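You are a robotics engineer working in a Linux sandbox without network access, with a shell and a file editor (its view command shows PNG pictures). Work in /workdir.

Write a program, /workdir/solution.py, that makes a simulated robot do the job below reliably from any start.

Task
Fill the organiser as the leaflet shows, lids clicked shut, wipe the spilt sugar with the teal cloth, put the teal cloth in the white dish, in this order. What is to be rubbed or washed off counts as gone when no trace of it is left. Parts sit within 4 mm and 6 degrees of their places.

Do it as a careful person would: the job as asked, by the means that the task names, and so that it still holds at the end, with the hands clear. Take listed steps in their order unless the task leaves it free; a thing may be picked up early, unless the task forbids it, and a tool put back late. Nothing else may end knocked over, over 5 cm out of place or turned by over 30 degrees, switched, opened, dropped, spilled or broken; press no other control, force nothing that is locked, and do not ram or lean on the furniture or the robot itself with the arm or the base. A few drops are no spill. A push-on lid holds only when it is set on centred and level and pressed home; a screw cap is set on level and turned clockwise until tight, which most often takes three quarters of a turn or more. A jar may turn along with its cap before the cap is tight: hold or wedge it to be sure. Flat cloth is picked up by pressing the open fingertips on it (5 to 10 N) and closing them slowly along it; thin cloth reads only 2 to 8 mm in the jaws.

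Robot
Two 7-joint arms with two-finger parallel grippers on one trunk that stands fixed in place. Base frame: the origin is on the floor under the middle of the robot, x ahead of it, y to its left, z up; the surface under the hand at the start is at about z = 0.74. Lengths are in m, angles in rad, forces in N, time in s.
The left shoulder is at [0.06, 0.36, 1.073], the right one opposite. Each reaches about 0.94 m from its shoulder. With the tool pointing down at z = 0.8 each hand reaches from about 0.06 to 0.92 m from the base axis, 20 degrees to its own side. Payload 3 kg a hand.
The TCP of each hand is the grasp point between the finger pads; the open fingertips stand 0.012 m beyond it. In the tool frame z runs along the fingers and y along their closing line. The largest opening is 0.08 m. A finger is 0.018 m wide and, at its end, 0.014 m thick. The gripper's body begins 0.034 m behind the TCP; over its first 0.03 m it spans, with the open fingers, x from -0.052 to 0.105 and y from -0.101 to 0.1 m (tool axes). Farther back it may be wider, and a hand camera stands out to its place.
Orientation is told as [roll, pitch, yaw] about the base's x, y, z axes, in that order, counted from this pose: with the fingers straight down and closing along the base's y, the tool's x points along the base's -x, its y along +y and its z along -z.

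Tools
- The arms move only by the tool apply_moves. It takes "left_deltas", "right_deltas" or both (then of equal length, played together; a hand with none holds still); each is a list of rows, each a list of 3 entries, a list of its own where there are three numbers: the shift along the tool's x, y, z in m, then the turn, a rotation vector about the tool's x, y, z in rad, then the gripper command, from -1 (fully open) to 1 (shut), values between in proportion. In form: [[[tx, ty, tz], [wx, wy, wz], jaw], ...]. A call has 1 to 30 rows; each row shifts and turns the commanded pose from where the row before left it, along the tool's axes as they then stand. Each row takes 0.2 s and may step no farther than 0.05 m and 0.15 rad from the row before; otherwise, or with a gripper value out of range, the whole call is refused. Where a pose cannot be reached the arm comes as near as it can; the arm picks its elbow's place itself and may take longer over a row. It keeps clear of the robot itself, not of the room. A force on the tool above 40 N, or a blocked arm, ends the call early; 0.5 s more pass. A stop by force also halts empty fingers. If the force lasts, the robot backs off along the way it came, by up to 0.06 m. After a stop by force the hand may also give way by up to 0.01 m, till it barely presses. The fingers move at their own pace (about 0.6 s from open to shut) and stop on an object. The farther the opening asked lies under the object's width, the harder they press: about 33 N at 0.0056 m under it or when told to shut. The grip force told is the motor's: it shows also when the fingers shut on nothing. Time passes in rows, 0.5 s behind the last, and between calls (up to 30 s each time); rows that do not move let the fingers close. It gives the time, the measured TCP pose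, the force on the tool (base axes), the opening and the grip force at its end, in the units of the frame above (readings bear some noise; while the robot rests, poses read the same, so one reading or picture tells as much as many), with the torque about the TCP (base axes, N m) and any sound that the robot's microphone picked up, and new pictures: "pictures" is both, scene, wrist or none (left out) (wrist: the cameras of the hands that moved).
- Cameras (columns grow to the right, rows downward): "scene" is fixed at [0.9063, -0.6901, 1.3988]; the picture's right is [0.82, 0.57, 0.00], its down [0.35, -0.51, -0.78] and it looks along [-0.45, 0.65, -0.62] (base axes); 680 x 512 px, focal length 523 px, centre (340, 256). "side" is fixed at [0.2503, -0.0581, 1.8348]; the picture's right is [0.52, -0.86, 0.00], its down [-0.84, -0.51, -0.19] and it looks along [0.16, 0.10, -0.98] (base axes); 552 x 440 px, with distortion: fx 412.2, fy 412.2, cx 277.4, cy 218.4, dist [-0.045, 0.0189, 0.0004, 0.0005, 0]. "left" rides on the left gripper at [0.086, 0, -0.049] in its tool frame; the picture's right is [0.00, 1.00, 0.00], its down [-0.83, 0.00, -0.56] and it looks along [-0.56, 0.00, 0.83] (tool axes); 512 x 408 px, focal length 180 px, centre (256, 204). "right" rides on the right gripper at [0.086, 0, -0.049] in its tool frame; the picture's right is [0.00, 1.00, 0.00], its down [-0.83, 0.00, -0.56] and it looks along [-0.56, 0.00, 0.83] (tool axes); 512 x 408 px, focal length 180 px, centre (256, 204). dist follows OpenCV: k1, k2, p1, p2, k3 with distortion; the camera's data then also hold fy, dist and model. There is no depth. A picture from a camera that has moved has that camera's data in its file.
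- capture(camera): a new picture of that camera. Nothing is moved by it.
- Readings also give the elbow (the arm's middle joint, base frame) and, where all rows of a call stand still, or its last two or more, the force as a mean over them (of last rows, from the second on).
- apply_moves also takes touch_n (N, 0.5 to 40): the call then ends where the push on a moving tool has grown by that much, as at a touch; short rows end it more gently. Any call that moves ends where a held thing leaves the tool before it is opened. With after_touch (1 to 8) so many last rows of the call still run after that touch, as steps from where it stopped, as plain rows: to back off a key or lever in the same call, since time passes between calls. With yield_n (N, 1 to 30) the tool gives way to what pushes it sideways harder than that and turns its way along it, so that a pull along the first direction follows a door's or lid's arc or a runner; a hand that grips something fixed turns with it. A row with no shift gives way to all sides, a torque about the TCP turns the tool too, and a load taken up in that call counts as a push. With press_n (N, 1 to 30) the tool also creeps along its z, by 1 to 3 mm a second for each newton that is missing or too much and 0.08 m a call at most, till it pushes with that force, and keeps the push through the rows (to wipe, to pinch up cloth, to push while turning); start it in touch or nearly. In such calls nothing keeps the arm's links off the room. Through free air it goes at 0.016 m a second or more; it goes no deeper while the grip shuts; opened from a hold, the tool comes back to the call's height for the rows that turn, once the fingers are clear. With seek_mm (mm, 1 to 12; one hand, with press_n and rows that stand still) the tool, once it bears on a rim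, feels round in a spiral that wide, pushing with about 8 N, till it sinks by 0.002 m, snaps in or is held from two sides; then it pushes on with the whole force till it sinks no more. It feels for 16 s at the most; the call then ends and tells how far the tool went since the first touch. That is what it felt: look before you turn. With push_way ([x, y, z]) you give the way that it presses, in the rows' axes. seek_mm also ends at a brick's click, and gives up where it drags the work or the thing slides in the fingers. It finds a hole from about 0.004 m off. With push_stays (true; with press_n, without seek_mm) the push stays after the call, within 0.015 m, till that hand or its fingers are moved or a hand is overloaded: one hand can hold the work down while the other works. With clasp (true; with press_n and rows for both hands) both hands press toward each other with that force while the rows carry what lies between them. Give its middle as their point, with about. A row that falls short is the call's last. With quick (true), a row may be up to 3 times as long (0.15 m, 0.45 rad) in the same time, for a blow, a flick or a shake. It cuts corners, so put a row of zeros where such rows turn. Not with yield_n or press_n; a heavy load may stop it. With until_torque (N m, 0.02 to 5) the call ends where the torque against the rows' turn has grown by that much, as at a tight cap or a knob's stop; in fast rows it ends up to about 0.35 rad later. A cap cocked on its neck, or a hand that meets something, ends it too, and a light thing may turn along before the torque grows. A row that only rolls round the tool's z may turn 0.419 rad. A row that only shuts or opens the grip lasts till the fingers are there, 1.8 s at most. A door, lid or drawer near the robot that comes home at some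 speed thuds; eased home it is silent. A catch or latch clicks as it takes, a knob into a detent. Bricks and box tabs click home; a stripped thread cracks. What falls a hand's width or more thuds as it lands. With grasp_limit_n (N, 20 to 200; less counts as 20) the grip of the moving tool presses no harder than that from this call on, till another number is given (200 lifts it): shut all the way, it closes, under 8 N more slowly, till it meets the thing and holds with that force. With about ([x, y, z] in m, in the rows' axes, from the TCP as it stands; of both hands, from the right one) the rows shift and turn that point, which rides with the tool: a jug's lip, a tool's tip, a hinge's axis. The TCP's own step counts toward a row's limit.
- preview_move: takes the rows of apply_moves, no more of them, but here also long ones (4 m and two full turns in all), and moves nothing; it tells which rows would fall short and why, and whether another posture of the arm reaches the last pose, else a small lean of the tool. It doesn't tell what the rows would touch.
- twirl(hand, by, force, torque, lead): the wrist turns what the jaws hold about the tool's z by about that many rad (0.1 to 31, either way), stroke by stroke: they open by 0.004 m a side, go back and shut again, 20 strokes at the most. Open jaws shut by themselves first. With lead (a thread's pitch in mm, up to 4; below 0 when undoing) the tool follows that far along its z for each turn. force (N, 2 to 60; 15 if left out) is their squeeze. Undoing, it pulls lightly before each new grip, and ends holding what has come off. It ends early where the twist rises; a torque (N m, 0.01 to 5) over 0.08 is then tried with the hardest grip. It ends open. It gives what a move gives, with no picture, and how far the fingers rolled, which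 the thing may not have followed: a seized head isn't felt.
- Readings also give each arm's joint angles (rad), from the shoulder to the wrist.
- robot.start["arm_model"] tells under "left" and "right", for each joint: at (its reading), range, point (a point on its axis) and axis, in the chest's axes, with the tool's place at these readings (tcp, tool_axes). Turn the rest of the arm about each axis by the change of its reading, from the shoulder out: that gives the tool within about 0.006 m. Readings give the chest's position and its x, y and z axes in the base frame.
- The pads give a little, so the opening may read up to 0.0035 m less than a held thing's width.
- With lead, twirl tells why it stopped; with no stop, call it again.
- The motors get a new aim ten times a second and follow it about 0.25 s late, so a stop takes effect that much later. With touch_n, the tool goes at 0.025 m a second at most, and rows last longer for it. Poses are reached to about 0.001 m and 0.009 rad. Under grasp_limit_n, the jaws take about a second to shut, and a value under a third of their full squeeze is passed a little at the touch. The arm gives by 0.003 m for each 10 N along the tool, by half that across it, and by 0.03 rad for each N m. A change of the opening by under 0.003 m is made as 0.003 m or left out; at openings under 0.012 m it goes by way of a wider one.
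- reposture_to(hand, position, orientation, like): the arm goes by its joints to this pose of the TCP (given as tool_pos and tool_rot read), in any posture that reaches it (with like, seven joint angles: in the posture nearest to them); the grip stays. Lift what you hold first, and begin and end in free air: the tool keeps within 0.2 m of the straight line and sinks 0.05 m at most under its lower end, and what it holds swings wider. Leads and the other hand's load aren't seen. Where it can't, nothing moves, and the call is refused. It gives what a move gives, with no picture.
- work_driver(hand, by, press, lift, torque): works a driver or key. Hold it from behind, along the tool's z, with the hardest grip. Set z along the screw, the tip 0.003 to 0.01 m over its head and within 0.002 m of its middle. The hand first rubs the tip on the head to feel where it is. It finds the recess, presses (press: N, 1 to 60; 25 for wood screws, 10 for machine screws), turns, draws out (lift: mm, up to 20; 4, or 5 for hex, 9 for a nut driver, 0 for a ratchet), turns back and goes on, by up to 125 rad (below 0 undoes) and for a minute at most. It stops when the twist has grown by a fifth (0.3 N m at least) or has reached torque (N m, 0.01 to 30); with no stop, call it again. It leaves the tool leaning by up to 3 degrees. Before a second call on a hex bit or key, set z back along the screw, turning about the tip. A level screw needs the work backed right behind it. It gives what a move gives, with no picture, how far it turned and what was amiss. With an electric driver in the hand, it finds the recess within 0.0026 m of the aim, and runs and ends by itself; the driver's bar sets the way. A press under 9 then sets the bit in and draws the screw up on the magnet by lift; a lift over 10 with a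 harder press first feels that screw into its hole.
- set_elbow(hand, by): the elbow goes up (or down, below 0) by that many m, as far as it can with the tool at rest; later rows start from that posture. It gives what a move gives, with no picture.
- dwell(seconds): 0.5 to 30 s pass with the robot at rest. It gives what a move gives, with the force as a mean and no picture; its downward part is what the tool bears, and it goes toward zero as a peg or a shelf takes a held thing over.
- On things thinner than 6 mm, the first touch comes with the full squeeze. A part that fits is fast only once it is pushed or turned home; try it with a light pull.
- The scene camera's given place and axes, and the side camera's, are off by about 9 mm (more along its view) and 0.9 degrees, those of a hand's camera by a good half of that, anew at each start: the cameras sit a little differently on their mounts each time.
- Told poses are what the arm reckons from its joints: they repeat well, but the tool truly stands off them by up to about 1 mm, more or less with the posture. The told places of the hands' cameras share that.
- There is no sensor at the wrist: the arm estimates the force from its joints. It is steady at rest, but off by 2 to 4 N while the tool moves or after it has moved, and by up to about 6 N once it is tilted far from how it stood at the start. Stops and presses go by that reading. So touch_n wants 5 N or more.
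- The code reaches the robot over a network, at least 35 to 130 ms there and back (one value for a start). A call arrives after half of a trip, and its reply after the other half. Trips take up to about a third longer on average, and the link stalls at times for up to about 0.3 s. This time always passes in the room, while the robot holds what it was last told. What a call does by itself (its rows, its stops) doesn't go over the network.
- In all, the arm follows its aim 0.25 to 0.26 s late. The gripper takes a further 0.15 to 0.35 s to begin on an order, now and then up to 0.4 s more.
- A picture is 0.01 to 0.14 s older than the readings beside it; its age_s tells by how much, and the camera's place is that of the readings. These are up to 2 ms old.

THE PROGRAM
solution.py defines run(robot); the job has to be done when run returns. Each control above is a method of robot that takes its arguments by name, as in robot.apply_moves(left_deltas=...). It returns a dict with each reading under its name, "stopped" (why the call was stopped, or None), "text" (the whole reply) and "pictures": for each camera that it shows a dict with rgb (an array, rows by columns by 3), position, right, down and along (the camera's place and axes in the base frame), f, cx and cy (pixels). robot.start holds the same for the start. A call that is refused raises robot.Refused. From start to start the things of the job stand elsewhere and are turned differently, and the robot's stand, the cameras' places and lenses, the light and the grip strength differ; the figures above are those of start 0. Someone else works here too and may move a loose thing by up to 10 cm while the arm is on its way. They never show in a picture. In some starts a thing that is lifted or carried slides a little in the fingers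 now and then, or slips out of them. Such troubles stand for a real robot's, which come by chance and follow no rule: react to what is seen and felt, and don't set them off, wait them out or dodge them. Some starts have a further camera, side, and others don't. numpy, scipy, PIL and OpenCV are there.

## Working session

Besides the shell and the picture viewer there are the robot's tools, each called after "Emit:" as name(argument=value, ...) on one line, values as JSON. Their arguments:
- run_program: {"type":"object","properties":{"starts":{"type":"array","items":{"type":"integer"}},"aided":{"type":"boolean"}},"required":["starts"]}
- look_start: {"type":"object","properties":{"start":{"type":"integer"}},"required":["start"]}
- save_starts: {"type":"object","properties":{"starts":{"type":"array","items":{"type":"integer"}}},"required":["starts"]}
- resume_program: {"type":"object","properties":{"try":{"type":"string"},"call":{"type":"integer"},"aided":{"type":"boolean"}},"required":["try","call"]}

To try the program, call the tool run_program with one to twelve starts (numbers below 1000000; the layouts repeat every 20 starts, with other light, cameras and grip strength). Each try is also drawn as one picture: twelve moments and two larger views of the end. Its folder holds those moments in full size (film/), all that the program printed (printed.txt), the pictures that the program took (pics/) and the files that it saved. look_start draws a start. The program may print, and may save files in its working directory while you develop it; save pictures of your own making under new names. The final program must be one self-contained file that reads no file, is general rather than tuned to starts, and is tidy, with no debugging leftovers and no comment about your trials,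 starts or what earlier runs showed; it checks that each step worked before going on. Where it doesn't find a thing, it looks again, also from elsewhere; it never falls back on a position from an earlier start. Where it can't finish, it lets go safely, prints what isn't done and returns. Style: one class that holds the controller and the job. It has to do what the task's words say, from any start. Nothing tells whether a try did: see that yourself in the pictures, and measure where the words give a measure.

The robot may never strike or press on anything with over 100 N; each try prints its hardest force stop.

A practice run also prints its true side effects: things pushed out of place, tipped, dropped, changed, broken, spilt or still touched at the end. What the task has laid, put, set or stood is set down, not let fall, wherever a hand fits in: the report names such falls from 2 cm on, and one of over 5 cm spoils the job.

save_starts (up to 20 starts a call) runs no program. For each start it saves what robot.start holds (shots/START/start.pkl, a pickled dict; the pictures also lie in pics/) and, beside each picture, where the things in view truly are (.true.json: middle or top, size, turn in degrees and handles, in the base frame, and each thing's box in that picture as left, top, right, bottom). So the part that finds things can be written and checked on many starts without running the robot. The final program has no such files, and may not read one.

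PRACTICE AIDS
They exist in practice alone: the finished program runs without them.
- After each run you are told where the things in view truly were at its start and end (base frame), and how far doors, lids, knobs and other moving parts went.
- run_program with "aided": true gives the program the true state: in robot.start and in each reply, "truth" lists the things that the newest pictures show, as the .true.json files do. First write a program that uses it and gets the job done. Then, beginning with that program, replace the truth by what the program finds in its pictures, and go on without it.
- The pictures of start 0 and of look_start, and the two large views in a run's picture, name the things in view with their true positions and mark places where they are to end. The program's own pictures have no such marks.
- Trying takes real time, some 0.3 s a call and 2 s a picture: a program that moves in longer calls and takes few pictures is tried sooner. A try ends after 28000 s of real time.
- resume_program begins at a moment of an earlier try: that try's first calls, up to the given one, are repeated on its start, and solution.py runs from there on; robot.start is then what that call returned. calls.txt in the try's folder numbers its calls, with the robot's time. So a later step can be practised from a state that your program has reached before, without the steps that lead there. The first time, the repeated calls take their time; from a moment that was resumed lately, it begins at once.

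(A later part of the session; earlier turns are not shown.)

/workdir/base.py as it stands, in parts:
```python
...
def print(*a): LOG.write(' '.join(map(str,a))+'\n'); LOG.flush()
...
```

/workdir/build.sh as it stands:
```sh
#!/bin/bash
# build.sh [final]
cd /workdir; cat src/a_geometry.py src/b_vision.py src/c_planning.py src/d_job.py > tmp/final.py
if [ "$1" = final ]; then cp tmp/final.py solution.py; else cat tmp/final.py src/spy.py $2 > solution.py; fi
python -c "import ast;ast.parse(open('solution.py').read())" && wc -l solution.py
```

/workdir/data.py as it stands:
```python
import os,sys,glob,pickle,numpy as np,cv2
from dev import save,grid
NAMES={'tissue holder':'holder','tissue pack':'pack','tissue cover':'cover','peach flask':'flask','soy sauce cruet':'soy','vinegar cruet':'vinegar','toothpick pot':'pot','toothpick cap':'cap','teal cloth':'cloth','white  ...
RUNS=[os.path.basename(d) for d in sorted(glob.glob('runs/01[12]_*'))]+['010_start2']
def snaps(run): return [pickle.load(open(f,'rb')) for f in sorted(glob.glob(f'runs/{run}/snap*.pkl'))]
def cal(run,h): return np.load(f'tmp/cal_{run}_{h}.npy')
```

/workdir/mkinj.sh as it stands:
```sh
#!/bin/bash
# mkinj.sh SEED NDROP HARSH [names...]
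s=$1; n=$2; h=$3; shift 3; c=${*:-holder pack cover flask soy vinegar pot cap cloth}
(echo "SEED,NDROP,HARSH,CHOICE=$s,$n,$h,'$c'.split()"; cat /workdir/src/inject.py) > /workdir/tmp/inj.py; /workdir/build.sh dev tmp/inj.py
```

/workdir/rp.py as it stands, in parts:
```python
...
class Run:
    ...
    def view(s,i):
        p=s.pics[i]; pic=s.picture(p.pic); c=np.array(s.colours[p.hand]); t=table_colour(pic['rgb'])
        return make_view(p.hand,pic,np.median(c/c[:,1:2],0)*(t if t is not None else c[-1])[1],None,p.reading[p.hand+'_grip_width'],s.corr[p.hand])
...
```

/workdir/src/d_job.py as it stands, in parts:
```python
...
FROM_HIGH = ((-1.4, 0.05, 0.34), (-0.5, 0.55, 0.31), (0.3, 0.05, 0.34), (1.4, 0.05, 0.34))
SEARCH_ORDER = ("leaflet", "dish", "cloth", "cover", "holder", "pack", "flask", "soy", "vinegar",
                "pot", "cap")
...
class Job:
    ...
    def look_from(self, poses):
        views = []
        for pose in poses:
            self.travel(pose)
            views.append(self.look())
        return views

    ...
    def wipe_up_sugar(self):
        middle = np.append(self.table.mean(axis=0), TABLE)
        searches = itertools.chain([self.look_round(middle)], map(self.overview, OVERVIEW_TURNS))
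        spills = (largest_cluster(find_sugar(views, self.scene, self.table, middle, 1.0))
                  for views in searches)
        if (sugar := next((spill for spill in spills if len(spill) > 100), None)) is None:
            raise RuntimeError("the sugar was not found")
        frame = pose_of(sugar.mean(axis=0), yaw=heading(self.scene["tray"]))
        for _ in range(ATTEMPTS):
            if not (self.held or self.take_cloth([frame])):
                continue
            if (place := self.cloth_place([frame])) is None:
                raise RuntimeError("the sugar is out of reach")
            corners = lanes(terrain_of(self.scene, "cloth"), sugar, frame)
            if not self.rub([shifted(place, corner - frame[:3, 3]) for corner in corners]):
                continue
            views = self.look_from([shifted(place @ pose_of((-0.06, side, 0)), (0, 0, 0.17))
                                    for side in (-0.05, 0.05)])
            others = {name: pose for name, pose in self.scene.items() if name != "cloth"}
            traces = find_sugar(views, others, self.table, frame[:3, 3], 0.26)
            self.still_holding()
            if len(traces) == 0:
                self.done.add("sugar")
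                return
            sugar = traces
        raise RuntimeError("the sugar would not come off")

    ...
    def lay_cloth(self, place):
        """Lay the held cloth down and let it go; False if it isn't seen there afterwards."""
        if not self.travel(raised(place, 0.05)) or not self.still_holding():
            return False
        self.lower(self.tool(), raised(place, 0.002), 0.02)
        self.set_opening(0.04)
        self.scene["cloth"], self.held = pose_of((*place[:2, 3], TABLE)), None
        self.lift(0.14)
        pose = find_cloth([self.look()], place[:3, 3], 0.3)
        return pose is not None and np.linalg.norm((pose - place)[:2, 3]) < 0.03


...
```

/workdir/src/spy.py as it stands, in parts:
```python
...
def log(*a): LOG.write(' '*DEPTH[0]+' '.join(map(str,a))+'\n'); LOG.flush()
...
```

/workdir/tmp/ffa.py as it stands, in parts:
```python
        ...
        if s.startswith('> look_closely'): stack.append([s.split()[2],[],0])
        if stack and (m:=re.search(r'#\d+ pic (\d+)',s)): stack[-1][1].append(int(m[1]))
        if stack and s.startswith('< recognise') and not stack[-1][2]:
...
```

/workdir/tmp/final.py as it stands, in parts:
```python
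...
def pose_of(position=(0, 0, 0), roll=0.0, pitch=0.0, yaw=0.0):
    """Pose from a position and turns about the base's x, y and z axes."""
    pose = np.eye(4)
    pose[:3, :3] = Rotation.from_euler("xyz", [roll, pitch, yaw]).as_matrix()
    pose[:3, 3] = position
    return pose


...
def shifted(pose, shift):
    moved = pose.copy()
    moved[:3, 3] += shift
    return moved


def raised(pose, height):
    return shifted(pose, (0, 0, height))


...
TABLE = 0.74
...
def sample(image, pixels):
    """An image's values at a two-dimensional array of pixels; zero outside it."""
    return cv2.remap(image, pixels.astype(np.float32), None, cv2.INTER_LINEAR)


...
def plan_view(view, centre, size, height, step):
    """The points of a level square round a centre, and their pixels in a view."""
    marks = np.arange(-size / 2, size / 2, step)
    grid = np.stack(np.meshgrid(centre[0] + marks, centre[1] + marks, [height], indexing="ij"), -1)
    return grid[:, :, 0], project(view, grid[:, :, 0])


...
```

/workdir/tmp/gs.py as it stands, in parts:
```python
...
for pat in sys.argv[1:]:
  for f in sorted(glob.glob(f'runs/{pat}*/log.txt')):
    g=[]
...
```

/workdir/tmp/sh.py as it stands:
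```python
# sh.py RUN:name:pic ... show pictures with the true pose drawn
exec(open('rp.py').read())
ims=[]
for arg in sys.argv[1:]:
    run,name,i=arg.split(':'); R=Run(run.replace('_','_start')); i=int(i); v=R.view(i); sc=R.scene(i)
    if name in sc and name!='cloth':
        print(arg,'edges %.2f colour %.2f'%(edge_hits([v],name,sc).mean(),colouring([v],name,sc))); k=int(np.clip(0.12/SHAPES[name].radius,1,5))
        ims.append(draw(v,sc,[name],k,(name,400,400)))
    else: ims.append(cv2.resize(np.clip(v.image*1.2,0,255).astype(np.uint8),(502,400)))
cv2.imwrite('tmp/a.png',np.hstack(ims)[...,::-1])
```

View /workdir/runs/035_start71/film.png

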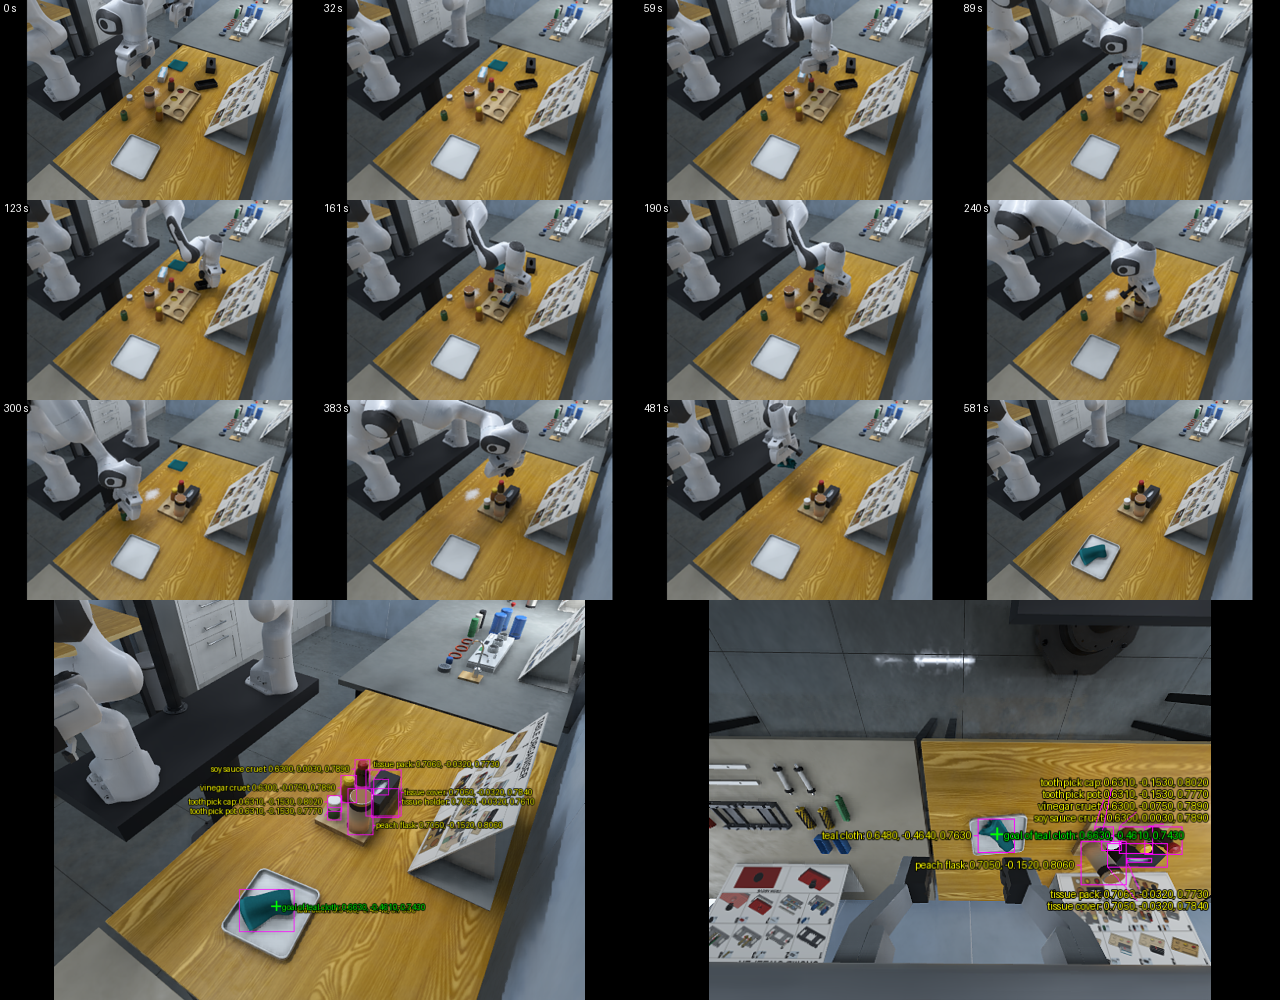

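```bash
cd /workdir && awk '/^ *#134 /,/^ *#146 /' runs/035_start72/log.txt | grep -v "pic " | cut -c1-230; echo; awk '/^ *#191 /,/^ *#222 /' runs/035_start75/log.txt | grep -v "pic \|right=1[0-9]" | cut -c1-200
cat > tmp/sug.py <<'E'
exec(open('rp.py').read())
import re
tiles=[]
for run in sys.argv[1:]:
    R=Run(run.replace('_','_start')); L=open(R.dir+'/log.txt').read().split('\n'); pics=[]
    for i,l in enumerate(L):
        if l.strip().startswith('sugar'): pics.append(int([m[1] for x in L[:i] if (m:=re.search(r'pic (\d+)',x))][-1]))
    c=R.scene0['tray'][:3,3]-(0.175,0.025,0); row=[]
    for p in (pics[0]-1,pics[-1]-1,pics[-1]):
        v=R.view(p); g,px=plan_view(v,c,0.22,TABLE,0.001); im=sample(v.image,px)
        row.append(np.uint8(np.clip((im[...,2]/(im[...,0]+10)-0.1)*500,0,255)))
    tiles.append(np.vstack(row))
cv2.imwrite('tmp/a.png',np.hstack(tiles))
E
python tmp/sug.py 035_65 035_68 035_71 035_72 035_74 035_75
```

```text
  #134  touch_n=7 right=9 t 237.9 [694.8 -164.0 819.8] [-0.3 -0.1 69.8] F [-1.2 1.2 2.3] w 0.0529 q3 0.40  
 < approach  True  cpu 0.3
 > grasp plan(('soy', 'right', 6) seat c0.0 70/0>70/0 [579.8 103.6 825.0])
  #135  grasp_limit_n=40 right=1 t 239.8 [695.0 -163.9 819.6] [-0.4 -0.2 69.8] F [-1.6 1.0 1.3] w 0.0278 q3 0.40  
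  fit grasp soy ev 0.91 moved [0.3 0.6 -0.7] err[0.7 0.7 -0.7]
 < grasp  True  cpu 0.1
 > set_down . 0.011999999999999999
  #138  right=19 t 244.4 [578.9 103.0 858.1] [-0.1 0.0 70.2] F [-0.7 -0.3 -1.0] w 0.0278 q3 0.48  
  < measure_hold . None err[-0.1 -0.3 0.3] cpu 0.2
  #140  touch_n=7 right=17 t 247.8 [580.0 104.2 835.3] [-0.3 -0.4 69.7] F [-2.2 1.0 -0.4] w 0.0278 q3 0.47 STOP 
  #141  press_n=10 seek_mm=4 push_way=3 right=3 t 265.6 [580.4 102.2 825.0] [-0.5 -0.4 70.6] F [-0.5 1.0 6.6] w 0.0278 q3 0.45  ['the right tool went since the first touch: [0.0004, -0.0023, -0.0009]']
 < set_down  True  cpu 0.3
 > release .
  #142  right=1 t 267.1 [580.4 102.0 825.0] [-0.4 -0.3 70.6] F [-0.8 0.2 0.5] w 0.0408 q3 0.45  
  #143  right=4 t 268.5 [579.6 101.3 828.3] [-0.4 -0.3 70.6] F [-1.3 -0.3 -0.6] w 0.0408 q3 0.45  
  fit release soy ev 0.85 moved [0.7 -1.5 0.0] err[-0.5 0.1 0.0]
  #145  right=4 t 270.2 [579.2 101.8 878.7] [-0.4 -0.3 70.6] F [-2.9 -0.1 0.0] w 0.0408 q3 0.48  
 < release  True  cpu 0.2
< bring_on  None RESULT err[-1.2 1.6 0.0] cpu 2.0
> bring_on vinegar
 < choose list650 plan(('vinegar', 'right', 7) seat c0.3 90/9>90/9 [579.9 26.2 826.3])  cpu 0.0
 > approach plan(('vinegar', 'right', 7) seat c0.3 90/9>90/9 [579.9 26.2 826.3])
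  #148  right=20 t 276.0 [396.7 -194.1 931.3] [0.0 9.0 89.9] F [-0.7 0.4 0.1] w 0.0529 q3 0.52  
  fit approach vinegar ev 0.91 moved [0.7 0.0 0.0] err[0.5 0.6 0.0]
  fit approach vinegar ev 0.91 moved [0.7 0.0 0.0] err[0.5 0.6 0.0]
  #150  right=3 t 277.5 [397.4 -194.1 852.3] [0.1 9.0 90.0] F [-1.5 0.2 0.5] w 0.0529 q3 0.57  
  fit approach vinegar ev 0.99 moved [0.5 0.5 0.0] err[0.9 1.0 0.0]
  fit approach vinegar ev 1.00 moved [0.4 0.3 0.0] err[0.8 0.9 0.0]
  #153  touch_n=7 right=9 t 280.4 [397.7 -193.6 819.9] [0.1 9.0 90.0] F [-0.1 1.0 0.8] w 0.0529 q3 0.51  
 < approach  True  cpu 0.4
 > grasp plan(('vinegar', 'right', 7) seat c0.3 90/9>90/9 [579.9 26.2 826.3])
  #154  grasp_limit_n=40 right=1 t 282.1 [397.8 -193.6 819.8] [0.0 9.0 89.9] F [0.2 1.0 0.8] w 0.0278 q3 0.51  
  fit grasp vinegar ev 1.09 moved [0.0 0.3 -0.7] err[0.1 1.2 -0.7]
 < grasp  True  cpu 0.2
 > set_down . 0.011999999999999999
  #157  right=17 t 286.4 [578.4 26.5 858.2] [-0.2 9.0 90.2] F [-1.2 1.1 0.9] w 0.0278 q3 0.54  
  < measure_hold . None err[-0.1 0.7 0.2] cpu 0.2
  #159  touch_n=7 right=17 t 290.9 [580.0 27.3 825.9] [-0.2 8.9 90.2] F [-0.4 -0.1 0.8] w 0.0278 q3 0.51 STOP 
 < set_down  True  cpu 0.4
 > release .
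  #160  right=1 t 292.1 [579.4 26.4 825.8] [-0.2 8.9 90.2] F [-1.2 0.3 0.3] w 0.0408 q3 0.51  
  #161  right=4 t 293.4 [580.4 27.2 833.9] [-0.2 8.9 90.2] F [-0.6 -0.2 2.0] w 0.0408 q3 0.51  
  fit release vinegar ev 0.93 moved [-0.4 -0.2 0.0] err[0.5 0.4 0.0]
  #163  right=4 t 295.0 [580.3 27.1 883.3] [-0.2 8.9 90.2] F [-1.1 0.5 0.4] w 0.0408 q3 0.55  
 < release  True  cpu 0.2
< bring_on  None RESULT err[0.9 0.6 0.0] cpu 2.2
> bring_on pot
  #164  right=30 t 302.6 [338.8 -579.0 1102.0] [0.1 0.2 -0.2] F [-1.0 1.0 0.1] w 0.0408 q3 -0.02  
  #165  right=3 t 303.8 [338.9 -578.6 1101.7] [0.0 0.3 -0.1] F [-1.4 0.6 0.5] w 0.0408 q3 -0.02  
 < choose list420 plan(('pot', 'left', 9) seat c1.0 -140/27>-140/27 [578.8 -53.4 789.8])  cpu 0.1
 > approach plan(('pot', 'left', 9) seat c1.0 -140/27>-140/27 [578.8 -53.4 789.8])
  #168  left=30 t 310.8 [536.9 -68.7 932.5] [-0.3 24.4 -126.4] F [-1.8 -0.1 -1.4] w 0.0575 q3 -0.18  
  #169  left=6 t 312.5 [557.9 -137.6 907.4] [-0.2 27.0 -139.9] F [-2.0 0.2 0.6] w 0.0575 q3 -0.14  
  fit approach pot ev 0.85 moved [-0.2 -0.1 0.0] err[-0.8 0.7 0.5]
  fit approach pot ev 0.85 moved [-0.1 -0.0 0.0] err[-0.8 0.7 0.5]
  #171  left=4 t 314.1 [557.3 -138.8 826.6] [0.1 27.0 -139.8] F [-0.9 1.1 -0.3] w 0.0575 q3 -0.16  
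  fit approach pot ev 0.77 moved [0.3 0.3 0.0] err[-0.5 1.0 0.5]
  fit approach pot ev 0.99 moved [0.2 0.2 0.0] err[-0.6 1.0 0.5]
  #174  touch_n=7 left=10 t 317.5 [558.5 -138.5 784.8] [0.1 27.0 -140.3] F [-2.3 -0.6 2.3] w 0.0575 q3 -0.16  
 < approach  True  cpu 0.4
 > grasp plan(('pot', 'left', 9) seat c1.0 -140/27>-140/27 [578.8 -53.4 789.8])
  #175  grasp_limit_n=40 left=1 t 319.3 [558.5 -138.5 784.8] [0.1 27.0 -140.3] F [-2.2 -0.7 2.5] w 0.0329 q3 -0.16  
  fit grasp pot ev 1.00 moved [-0.2 -0.2 -0.3] err[-0.7 0.4 -0.8]
 < grasp  True  cpu 0.1
 > set_down . 0.011999999999999999
  #178  left=11 t 322.4 [578.6 -53.0 822.3] [0.1 27.0 -140.3] F [-1.8 -0.5 -0.2] w 0.0329 q3 -0.20  
  < measure_hold . None err[0.7 1.0 0.1] cpu 0.2
  #180  touch_n=7 left=16 t 326.9 [579.0 -54.1 790.7] [0.1 27.0 -140.3] F [-1.7 -2.7 1.9] w 0.0329 q3 -0.20 STOP 
 < set_down  True  cpu 0.4
 > release .
  #181  left=1 t 328.0 [579.0 -54.1 790.7] [0.1 27.0 -140.3] F [-1.7 -2.6 1.8] w 0.0459 q3 -0.20  
  #182  left=4 t 329.4 [578.5 -53.6 799.3] [0.1 27.0 -140.3] F [-1.6 -0.7 0.3] w 0.0459 q3 -0.20  
  fit release pot ev 1.11 moved [-0.1 -0.6 0.0] err[-0.1 1.0 -0.5]
  fit <genexpr> pot ev 0.76 moved [-0.1 -0.6 0.0] err[-0.1 1.0 7.5]
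  fit <genexpr> pot ev 0.73 moved [0.8 0.1 0.0] err[0.8 1.7 11.5]
  fit <genexpr> pot ev 0.64 moved [0.2 -0.3 0.0] err[0.2 1.3 16.5]
  #184  left=4 t 331.0 [578.8 -53.2 848.9] [0.1 27.0 -140.3] F [-0.8 -0.8 0.0] w 0.0459 q3 -0.18  
 < release  True  cpu 0.2
< bring_on  None RESULT err[-0.0 1.6 -0.5] cpu 2.2
> bring_on cap
 < choose list420 plan(('cap', 'left', 7) seat c0.6 -120/9>-150/9 [579.5 -52.7 809.6])  cpu 0.0
 > approach plan(('cap', 'left', 7) seat c0.6 -120/9>-150/9 [579.5 -52.7 809.6])
  #187  left=13 t 335.3 [471.5 -183.3 869.9] [-0.2 9.1 -120.0] F [-0.3 -0.8 -1.7] w 0.0589 q3 -0.03  
  fit approach cap ev 1.11 moved [-0.2 0.4 0.0] err[-1.7 0.2 0.0]
  fit approach cap ev 1.11 moved [-0.2 0.4 0.0] err[-1.7 0.2 0.0]
  #189  left=3 t 336.6 [470.3 -182.6 790.2] [0.3 9.0 -119.9] F [-1.2 -2.1 1.5] w 0.0589 q3 -0.02  
  fit approach cap ev 1.03 moved [-0.2 -0.1 0.0] err[-1.9 0.1 0.0]
  fit approach cap ev 1.18 moved [-0.1 -0.0 0.0] err[-1.8 0.2 0.0]
  #192  touch_n=7 left=8 t 339.5 [472.7 -182.4 758.4] [0.3 9.0 -119.9] F [-1.7 -1.8 3.1] w 0.0589 q3 -0.02  
 < approach  True  cpu 0.3
 > grasp plan(('cap', 'left', 7) seat c0.6 -120/9>-150/9 [579.5 -52.7 809.6])
  #193  grasp_limit_n=40 left=1 t 341.2 [473.0 -182.6 758.6] [-0.1 9.1 -120.0] F [-0.6 -1.2 0.3] w 0.0338 q3 -0.02  
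  fit grasp cap ev 0.88 moved [0.5 0.9 1.2] err[-0.8 0.8 1.2]
 < grasp  True  cpu 0.1
 > set_down . 0.017
  #196  left=13 t 344.6 [579.6 -52.8 846.5] [0.0 8.8 -149.8] F [-1.8 -1.4 -0.5] w 0.0338 q3 0.03  
  < measure_hold . None err[-0.6 0.4 -0.5] cpu 0.1
  #198  touch_n=7 left=20 t 349.5 [580.1 -53.8 809.9] [0.0 8.9 -149.8] F [0.3 -0.8 1.6] w 0.0338 q3 0.03 STOP 
 < set_down  True  cpu 0.3
 > release .
  #199  left=1 t 350.7 [580.1 -53.8 809.8] [0.0 8.9 -149.8] F [0.4 -0.7 1.1] w 0.0467 q3 0.03  
  #200  left=4 t 352.0 [579.8 -53.6 818.3] [0.0 8.8 -149.8] F [-1.5 -1.1 -0.6] w 0.0467 q3 0.03  
  fit release cap ev 0.68 moved [-1.0 -0.6 0.0] err[-1.0 0.4 -0.5]
  #202  left=4 t 353.6 [580.4 -53.3 867.9] [0.0 8.8 -149.8] F [-1.1 -0.8 -0.3] w 0.0467 q3 0.05  
 < release  True  cpu 0.2
< bring_on  None RESULT err[-0.0 1.6 -0.5] cpu 1.9
> press_home cap
 < choose list209 plan(('cap', 'left', 'press')  c0.1 0/0>0/0 [579.0 -53.6 826.5])  cpu 0.0
 #205  left=25 t 359.8 [578.3 -53.5 845.8] [0.2 -0.2 -0.3] F [-1.7 -1.4 -0.5] w 0.0 q3 -0.29  
 #206  left=4 t 361.1 [578.8 -53.4 829.6] [-0.2 0.2 0.2] F [-0.2 -2.0 2.5] w 0.0 q3 -0.28  
 #207  touch_n=12 left=25 t 364.0 [579.6 -53.8 827.7] [0.2 -0.2 0.2] F [1.0 -0.1 2.4] w 0.0 q3 -0.28 STOP 
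 #208  left=2 t 365.0 [577.9 -53.9 828.7] [0.0 0.1 -0.1] F [1.1 -1.0 0.7] w 0.0 q3 -0.28  
 #209  touch_n=22 left=24 t 368.8 [579.9 -54.1 826.4] [0.0 0.1 -0.1] F [0.5 -1.4 1.5] w 0.0 q3 -0.28 STOP ['heard: snap']
 #210  left=4 t 370.1 [579.4 -53.0 876.2] [0.0 0.1 -0.1] F [-0.3 -1.9 -1.2] w 0.0 q3 -0.29  
< press_home  True  cpu 0.4
> inspect_organiser
 #211  left=16 t 374.0 [617.5 39.5 935.1] [0.3 16.9 -82.2] F [-0.5 -1.4 0.9] w 0.0 q3 -0.18  
 #213  left=12 t 377.2 [607.8 33.0 934.9] [0.0 17.4 -30.8] F [1.6 -0.3 1.7] w 0.0 q3 -0.23  
 #215  left=12 t 380.4 [605.9 20.7 935.1] [0.1 17.1 20.9] F [-0.4 -0.8 0.8] w 0.0 q3 -0.33  
 fit inspect_organiser cover ev 0.99 moved [-0.3 -0.2 0.0] err[-0.6 0.1 -0.2][0.4]
 fit inspect_organiser flask ev 1.02 moved [-0.8 -0.6 0.0] err[-1.4 0.3 0.0]
 fit inspect_organiser soy ev 1.13 moved [-0.8 0.4 0.0] err[-1.2 0.5 0.0]
 fit inspect_organiser vinegar ev 1.17 moved [-1.0 0.2 0.0] err[-0.5 0.7 0.0]
 fit inspect_organiser cap ev 0.98 moved [0.3 0.1 0.0] err[-0.7 0.5 0.5]
< inspect_organiser  None  cpu 0.8
> wipe_up_sugar
 #217  left=18 t 385.1 [676.0 40.2 935.2] [-0.2 17.1 -80.2] F [-2.8 -0.2 1.1] w 0.0 q3 -0.18  
 #219  left=12 t 388.3 [664.9 33.1 936.2] [0.0 17.0 -28.4] F [-0.4 -0.8 2.2] w 0.0 q3 -0.23  
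 #221  left=12 t 391.5 [665.1 20.2 934.4] [0.1 17.2 23.3] F [0.0 0.5 3.0] w 0.0 q3 -0.33  
 sugar 3440 [397.0 -69.0][494.5 70.5] [0.445, 0.0, 0.74]
 > take_cloth list1
  > locate cloth
   > look_closely cloth 0.52
    #223  left=25 t 398.5 [420.4 431.6 1007.2] [-0.1 2.6 -83.6] F [-1.3 -2.5 1.5] w 0.0 q3 -0.66  
    #225  left=13 t 401.9 [459.0 320.7 991.7] [0.3 31.7 -31.8] F [-1.2 1.7 1.5] w 0.0 q3 -0.32  
    #227  left=12 t 405.1 [339.8 317.1 1007.6] [-0.3 2.8 13.8] F [0.0 -1.0 0.2] w 0.0 q3 -0.21  
    #229  left=13 t 408.5 [409.7 247.2 1006.2] [0.1 2.7 77.1] F [-1.0 -0.1 0.8] w 0.0 q3 0.07  
    < recognise cloth True err[-0.1 -1.4 2.0] cpu 0.0
   < look_closely  True  cpu 0.8
  < locate  None  cpu 0.8
  < choose list32 plan(('cloth', 'left', 4)  c1.1 4/9>0/9 [443.9 2.2 756.3])  cpu 0.0
  #233  left=15 t 413.1 [428.6 339.8 896.5] [0.0 8.9 3.3] F [0.4 -0.6 2.0] w 0.0799 q3 -0.27  
  #235  left=3 t 414.5 [428.2 339.8 826.3] [0.0 9.3 3.8] F [-2.2 0.4 0.8] w 0.0799 q3 -0.26  
  #237  touch_n=7 left=19 t 419.9 [429.6 339.4 760.2] [0.1 8.8 3.6] F [-0.2 -0.9 4.4] w 0.0799 q3 -0.16 STOP 
  MOVED cloth [0.428, 0.341, 0.745] [0.428, 0.338, 0.751] None
  #238  grasp_limit_n=200 press_n=8 left=15 t 425.5 [429.5 339.6 759.9] [-0.5 8.6 3.7] F [-1.7 -0.9 9.3] w 0.0127 q3 -0.14  
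  MOVED cloth [0.428, 0.338, 0.751] [0.427, 0.337, 0.813] None
  #239  left=5 t 427.0 [429.0 338.6 827.7] [0.1 8.9 3.4] F [-1.0 -0.6 0.3] w 0.0111 q3 -0.25  
 < take_cloth  True  cpu 1.3
 < choose list19 plan(('cloth', 'left', 4)  c0.9 0/9>0/9 [443.9 2.2 756.3])  cpu 0.0
 > rub list8
  #243  left=15 t 431.0 [423.7 105.2 806.7] [-0.1 8.7 0.3] F [-0.8 0.1 1.4] w 0.0111 q3 0.02  
  #244  touch_n=7 left=17 t 435.2 [422.8 105.1 763.4] [0.2 9.0 0.0] F [-0.1 -0.1 2.2] w 0.0108 q3 0.03 STOP 
  #245  press_n=6 left=30 t 441.8 [438.2 105.5 761.7] [-0.5 9.0 -0.3] F [0.1 -5.5 6.7] w 0.0111 q3 0.05  
  #246  press_n=6 left=30 t 448.3 [470.1 75.7 761.6] [-0.5 9.0 -0.3] F [-0.8 -4.6 8.3] w 0.0111 q3 0.05  
  #247  press_n=6 left=3 t 449.5 [470.2 106.5 761.9] [-0.4 9.0 -0.3] F [-0.4 -1.9 4.3] w 0.0111 q3 0.04  
  #248  left=5 t 451.1 [469.1 107.5 839.4] [-0.3 9.2 -0.3] F [-0.2 -0.3 -0.4] w 0.0111 q3 0.03  
 < rub  True  cpu 0.2
 #250  left=13 t 454.4 [503.9 -48.2 917.1] [-0.3 9.0 -0.1] F [1.2 0.4 -0.3] w 0.0111 q3 0.10  
 #253  left=10 t 457.3 [502.3 52.1 917.3] [0.2 9.0 0.1] F [-0.9 -1.4 -0.4] w 0.0111 q3 0.06  
 sugar 0  [0.445, 0.0, 0.74]
< wipe_up_sugar  None  cpu 3.8
> put_cloth_in_dish
 < choose list8 plan(('cloth', 'left', 0)  c12.2 -77/-27>-77/-27 [518.6 -338.4 757.8])  cpu 0.0
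 > dish_is_under .
  #258  left=21 t 462.7 [520.9 -337.8 878.0] [-0.1 -26.9 -77.1] F [0.1 -1.0 1.8] w 0.0105 q3 0.41  
  fit dish_is_under dish ev 0.95 moved [-0.7 0.2 0.0] err[-0.7 1.3 0.0][-0.5]
 < dish_is_under  True  cpu 0.2
 > lay_cloth .
  #261  left=8 t 465.2 [518.0 -338.8 806.8] [-0.1 -26.9 -77.0] F [0.8 -1.1 0.1] w 0.0105 q3 0.39  
  #262  touch_n=7 left=18 t 468.9 [519.4 -338.7 774.4] [0.2 -27.3 -77.5] F [0.2 -0.4 4.3] w 0.0105 q3 0.38 STOP 
  #263  left=1 t 470.1 [518.8 -338.0 773.1] [0.2 -27.3 -77.5] F [0.3 -1.0 2.4] w 0.0405 q3 0.38  
  #264  left=9 t 472.5 [519.0 -338.1 913.9] [0.2 -27.3 -77.5] F [-1.1 -2.0 -0.9] w 0.0405 q3 0.43  
 < lay_cloth  True  cpu 0.2
< put_cloth_in_dish  None  cpu 0.5
> let_go
< let_go  None  cpu 0.0
#266  left=30 t 479.3 [389.2 321.1 1053.4] [0.3 -7.9 -21.9] F [0.5 -2.6 0.0] w 0.0405 q3 0.05  
#267  left=14 t 482.7 [337.6 579.6 1101.5] [0.0 -0.1 0.1] F [1.9 -1.5 1.7] w 0.0405 q3 -0.28  
END [] cpu 31 rss 318
```

View /workdir/tmp/a.png

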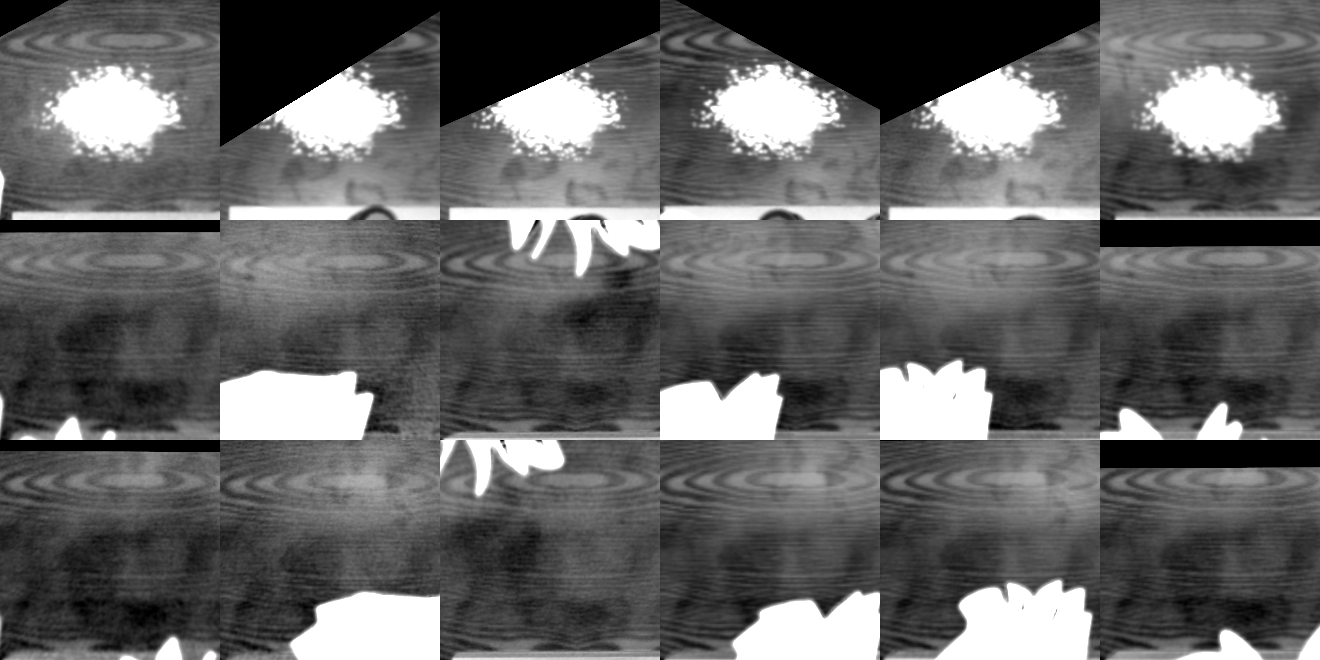

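```bash
cd /workdir && grep -n -B22 -A3 "release  FAIL" runs/035_start75/log.txt | grep -v "pic " | cut -c1-190 | tail -20; python tmp/sh.py 035_75:cap:56 035_75:cap:57; grep -n -A2 "< locate" runs/035_start75/log.txt | cut -c1-150 | head -4
```

```text
322-  #188  touch_n=7 right=8 t 308.8 [502.2 -275.8 759.6] [0.0 9.0 60.2] F [-0.7 -0.8 2.8] w 0.059 q3 0.50  
323- < approach  True  cpu 0.3
324- > grasp plan(('cap', 'right', 7) seat c0.8 60/9>200/9 [679.8 -3.1 809.6])
325-  #189  grasp_limit_n=40 right=1 t 310.6 [502.2 -275.8 759.7] [0.0 9.0 59.8] F [-0.8 -0.8 2.9] w 0.0338 q3 0.50  
327-  fit grasp cap ev 0.78 moved [-0.5 -0.7 1.0] err[-0.9 -0.2 1.0]
328- < grasp  True  cpu 0.1
329- > set_down . 0.017
330-  #192  right=23 t 316.2 [678.4 -1.3 845.5] [0.0 8.9 -160.2] F [-1.7 -1.8 0.7] w 0.0338 q3 0.90  
332-  < measure_hold . None err[-0.5 -0.0 0.0] cpu 0.1
333-  #194  touch_n=7 right=19 t 321.4 [678.7 -2.1 810.7] [0.0 8.8 -159.7] F [-1.2 -1.5 -0.7] w 0.0338 q3 0.87 STOP 
334- < set_down  True  cpu 0.3
335- > release .
336-  #195  right=1 t 322.5 [677.9 -2.8 810.7] [0.0 8.8 -159.7] F [-0.3 -1.3 -1.4] w 0.0468 q3 0.87  
337-  #196  right=4 t 323.9 [678.4 -2.4 818.1] [0.0 8.9 -159.8] F [-0.7 -1.4 -2.0] w 0.0468 q3 0.87  
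339-  fit release cap ev 0.22 moved [0.2 -1.0 0.0] err[-0.6 -0.6 -0.5]
340-  #198  right=4 t 325.5 [678.3 -2.2 867.9] [0.0 8.8 -159.8] F [-0.3 1.8 -1.2] w 0.0468 q3 0.93  
341: < release  FAIL  cpu 0.2
342- > let_go
343- < let_go  None  cpu 0.0
344- > locate cap
035_75:cap:56 edges 0.28 colour 0.85
035_75:cap:57 edges 0.48 colour 0.84
360: < locate  None  cpu 10.3
361-< bring_on  None RESULT err[0.3 0.1 -0.5] cpu 12.3
362-> press_home cap
--
```

View /workdir/tmp/a.png

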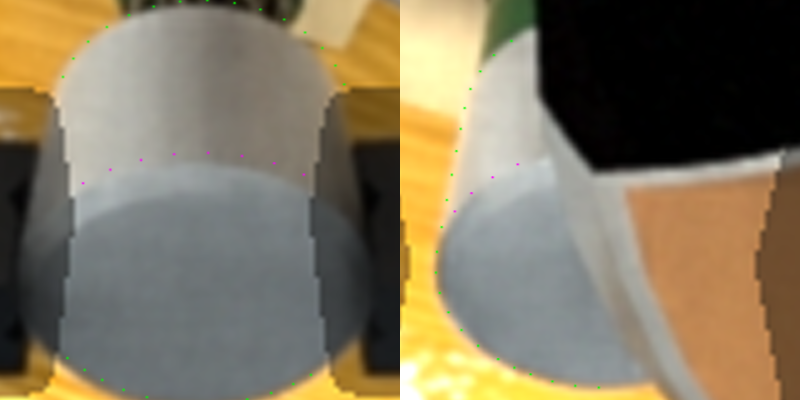

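```bash
cd /workdir && python - <<'E'
def sub(f,a,b):
    s=open(f).read(); assert s.count(a)==1,(f,a,s.count(a)); open(f,'w').write(s.replace(a,b))
D='src/d_job.py'
sub(D,'''            views = self.look_from([shifted(place @ pose_of((-0.06, side, 0)), (0, 0, 0.17))
                                    for side in (-0.05, 0.05)])
''','''            views = self.look_from([raised(place @ pose_of(shift), 0.17) for shift in PAST_CLOTH])
''')
sub(D,'''SEARCH_ORDER = (''','''PAST_CLOTH = ((-0.055, -0.05, 0), (-0.11, 0, 0), (-0.055, 0.05, 0))
SEARCH_ORDER = (''')
sub(D,'''np.linalg.norm((pose - place)[:2, 3]) < 0.03
''','''np.linalg.norm((pose - place)[:2, 3]) < 0.025
''')
E
python - <<'E'
import glob,re,ast,numpy as np
for d in sorted(glob.glob('/workdir/runs/02[2-9]_*')+glob.glob('/workdir/runs/03*')):
    try: L=open(d+'/log.txt').read().split('\n')
    except: continue
    if any('INJECT' in l for l in L[:40]): continue
    cur=''; out=[]; slip=set()
    for l in L:
        s=l.strip()
        if s.startswith('> bring_on'): cur=s.split()[-1]
        if 'left the tool' in s: slip.add(cur)
        if s.startswith('MOVED'):
            n=s.split()[1]; a,b=[np.array(ast.literal_eval(x)) for x in re.findall(r'\[.*?\]',s)]
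            if np.linalg.norm((a-b)[:2])>0.015 and abs(a[2]-b[2])<0.002 and n not in slip and n!='cloth': out.append(f'{n} during {cur} {np.linalg.norm(a-b)*1000:.0f}mm')
    if out: print(d[14:],out)
E
```

```text
023_start19 ['pot during  63mm']
024_start4 ['pot during pot 73mm']
030_start0 ['cover during  68mm', 'flask during  21mm', 'flask during  20mm', 'cover during  17mm', 'cover during  25mm', 'flask during  19mm', 'cover during  19mm', 'cover during  23mm', 'flask during  59mm', 'cover during  19mm', 'cover during  40mm', 'cover during  44mm', 'cover during  43mm', 'cover during  43mm', 'holder during  18mm', 'cover during  22mm', 'holder during  16mm', 'cover during  26mm', 'cap during  16mm', 'cap during  17mm', 'cap during  62mm']
030_start11 ['pot during  51mm', 'pot during  41mm']
032_start48 ['cover during cover 55mm']
```

```bash
cd /workdir; ./mkinj.sh 11 3 0.25
```

```text
2105 solution.py
```

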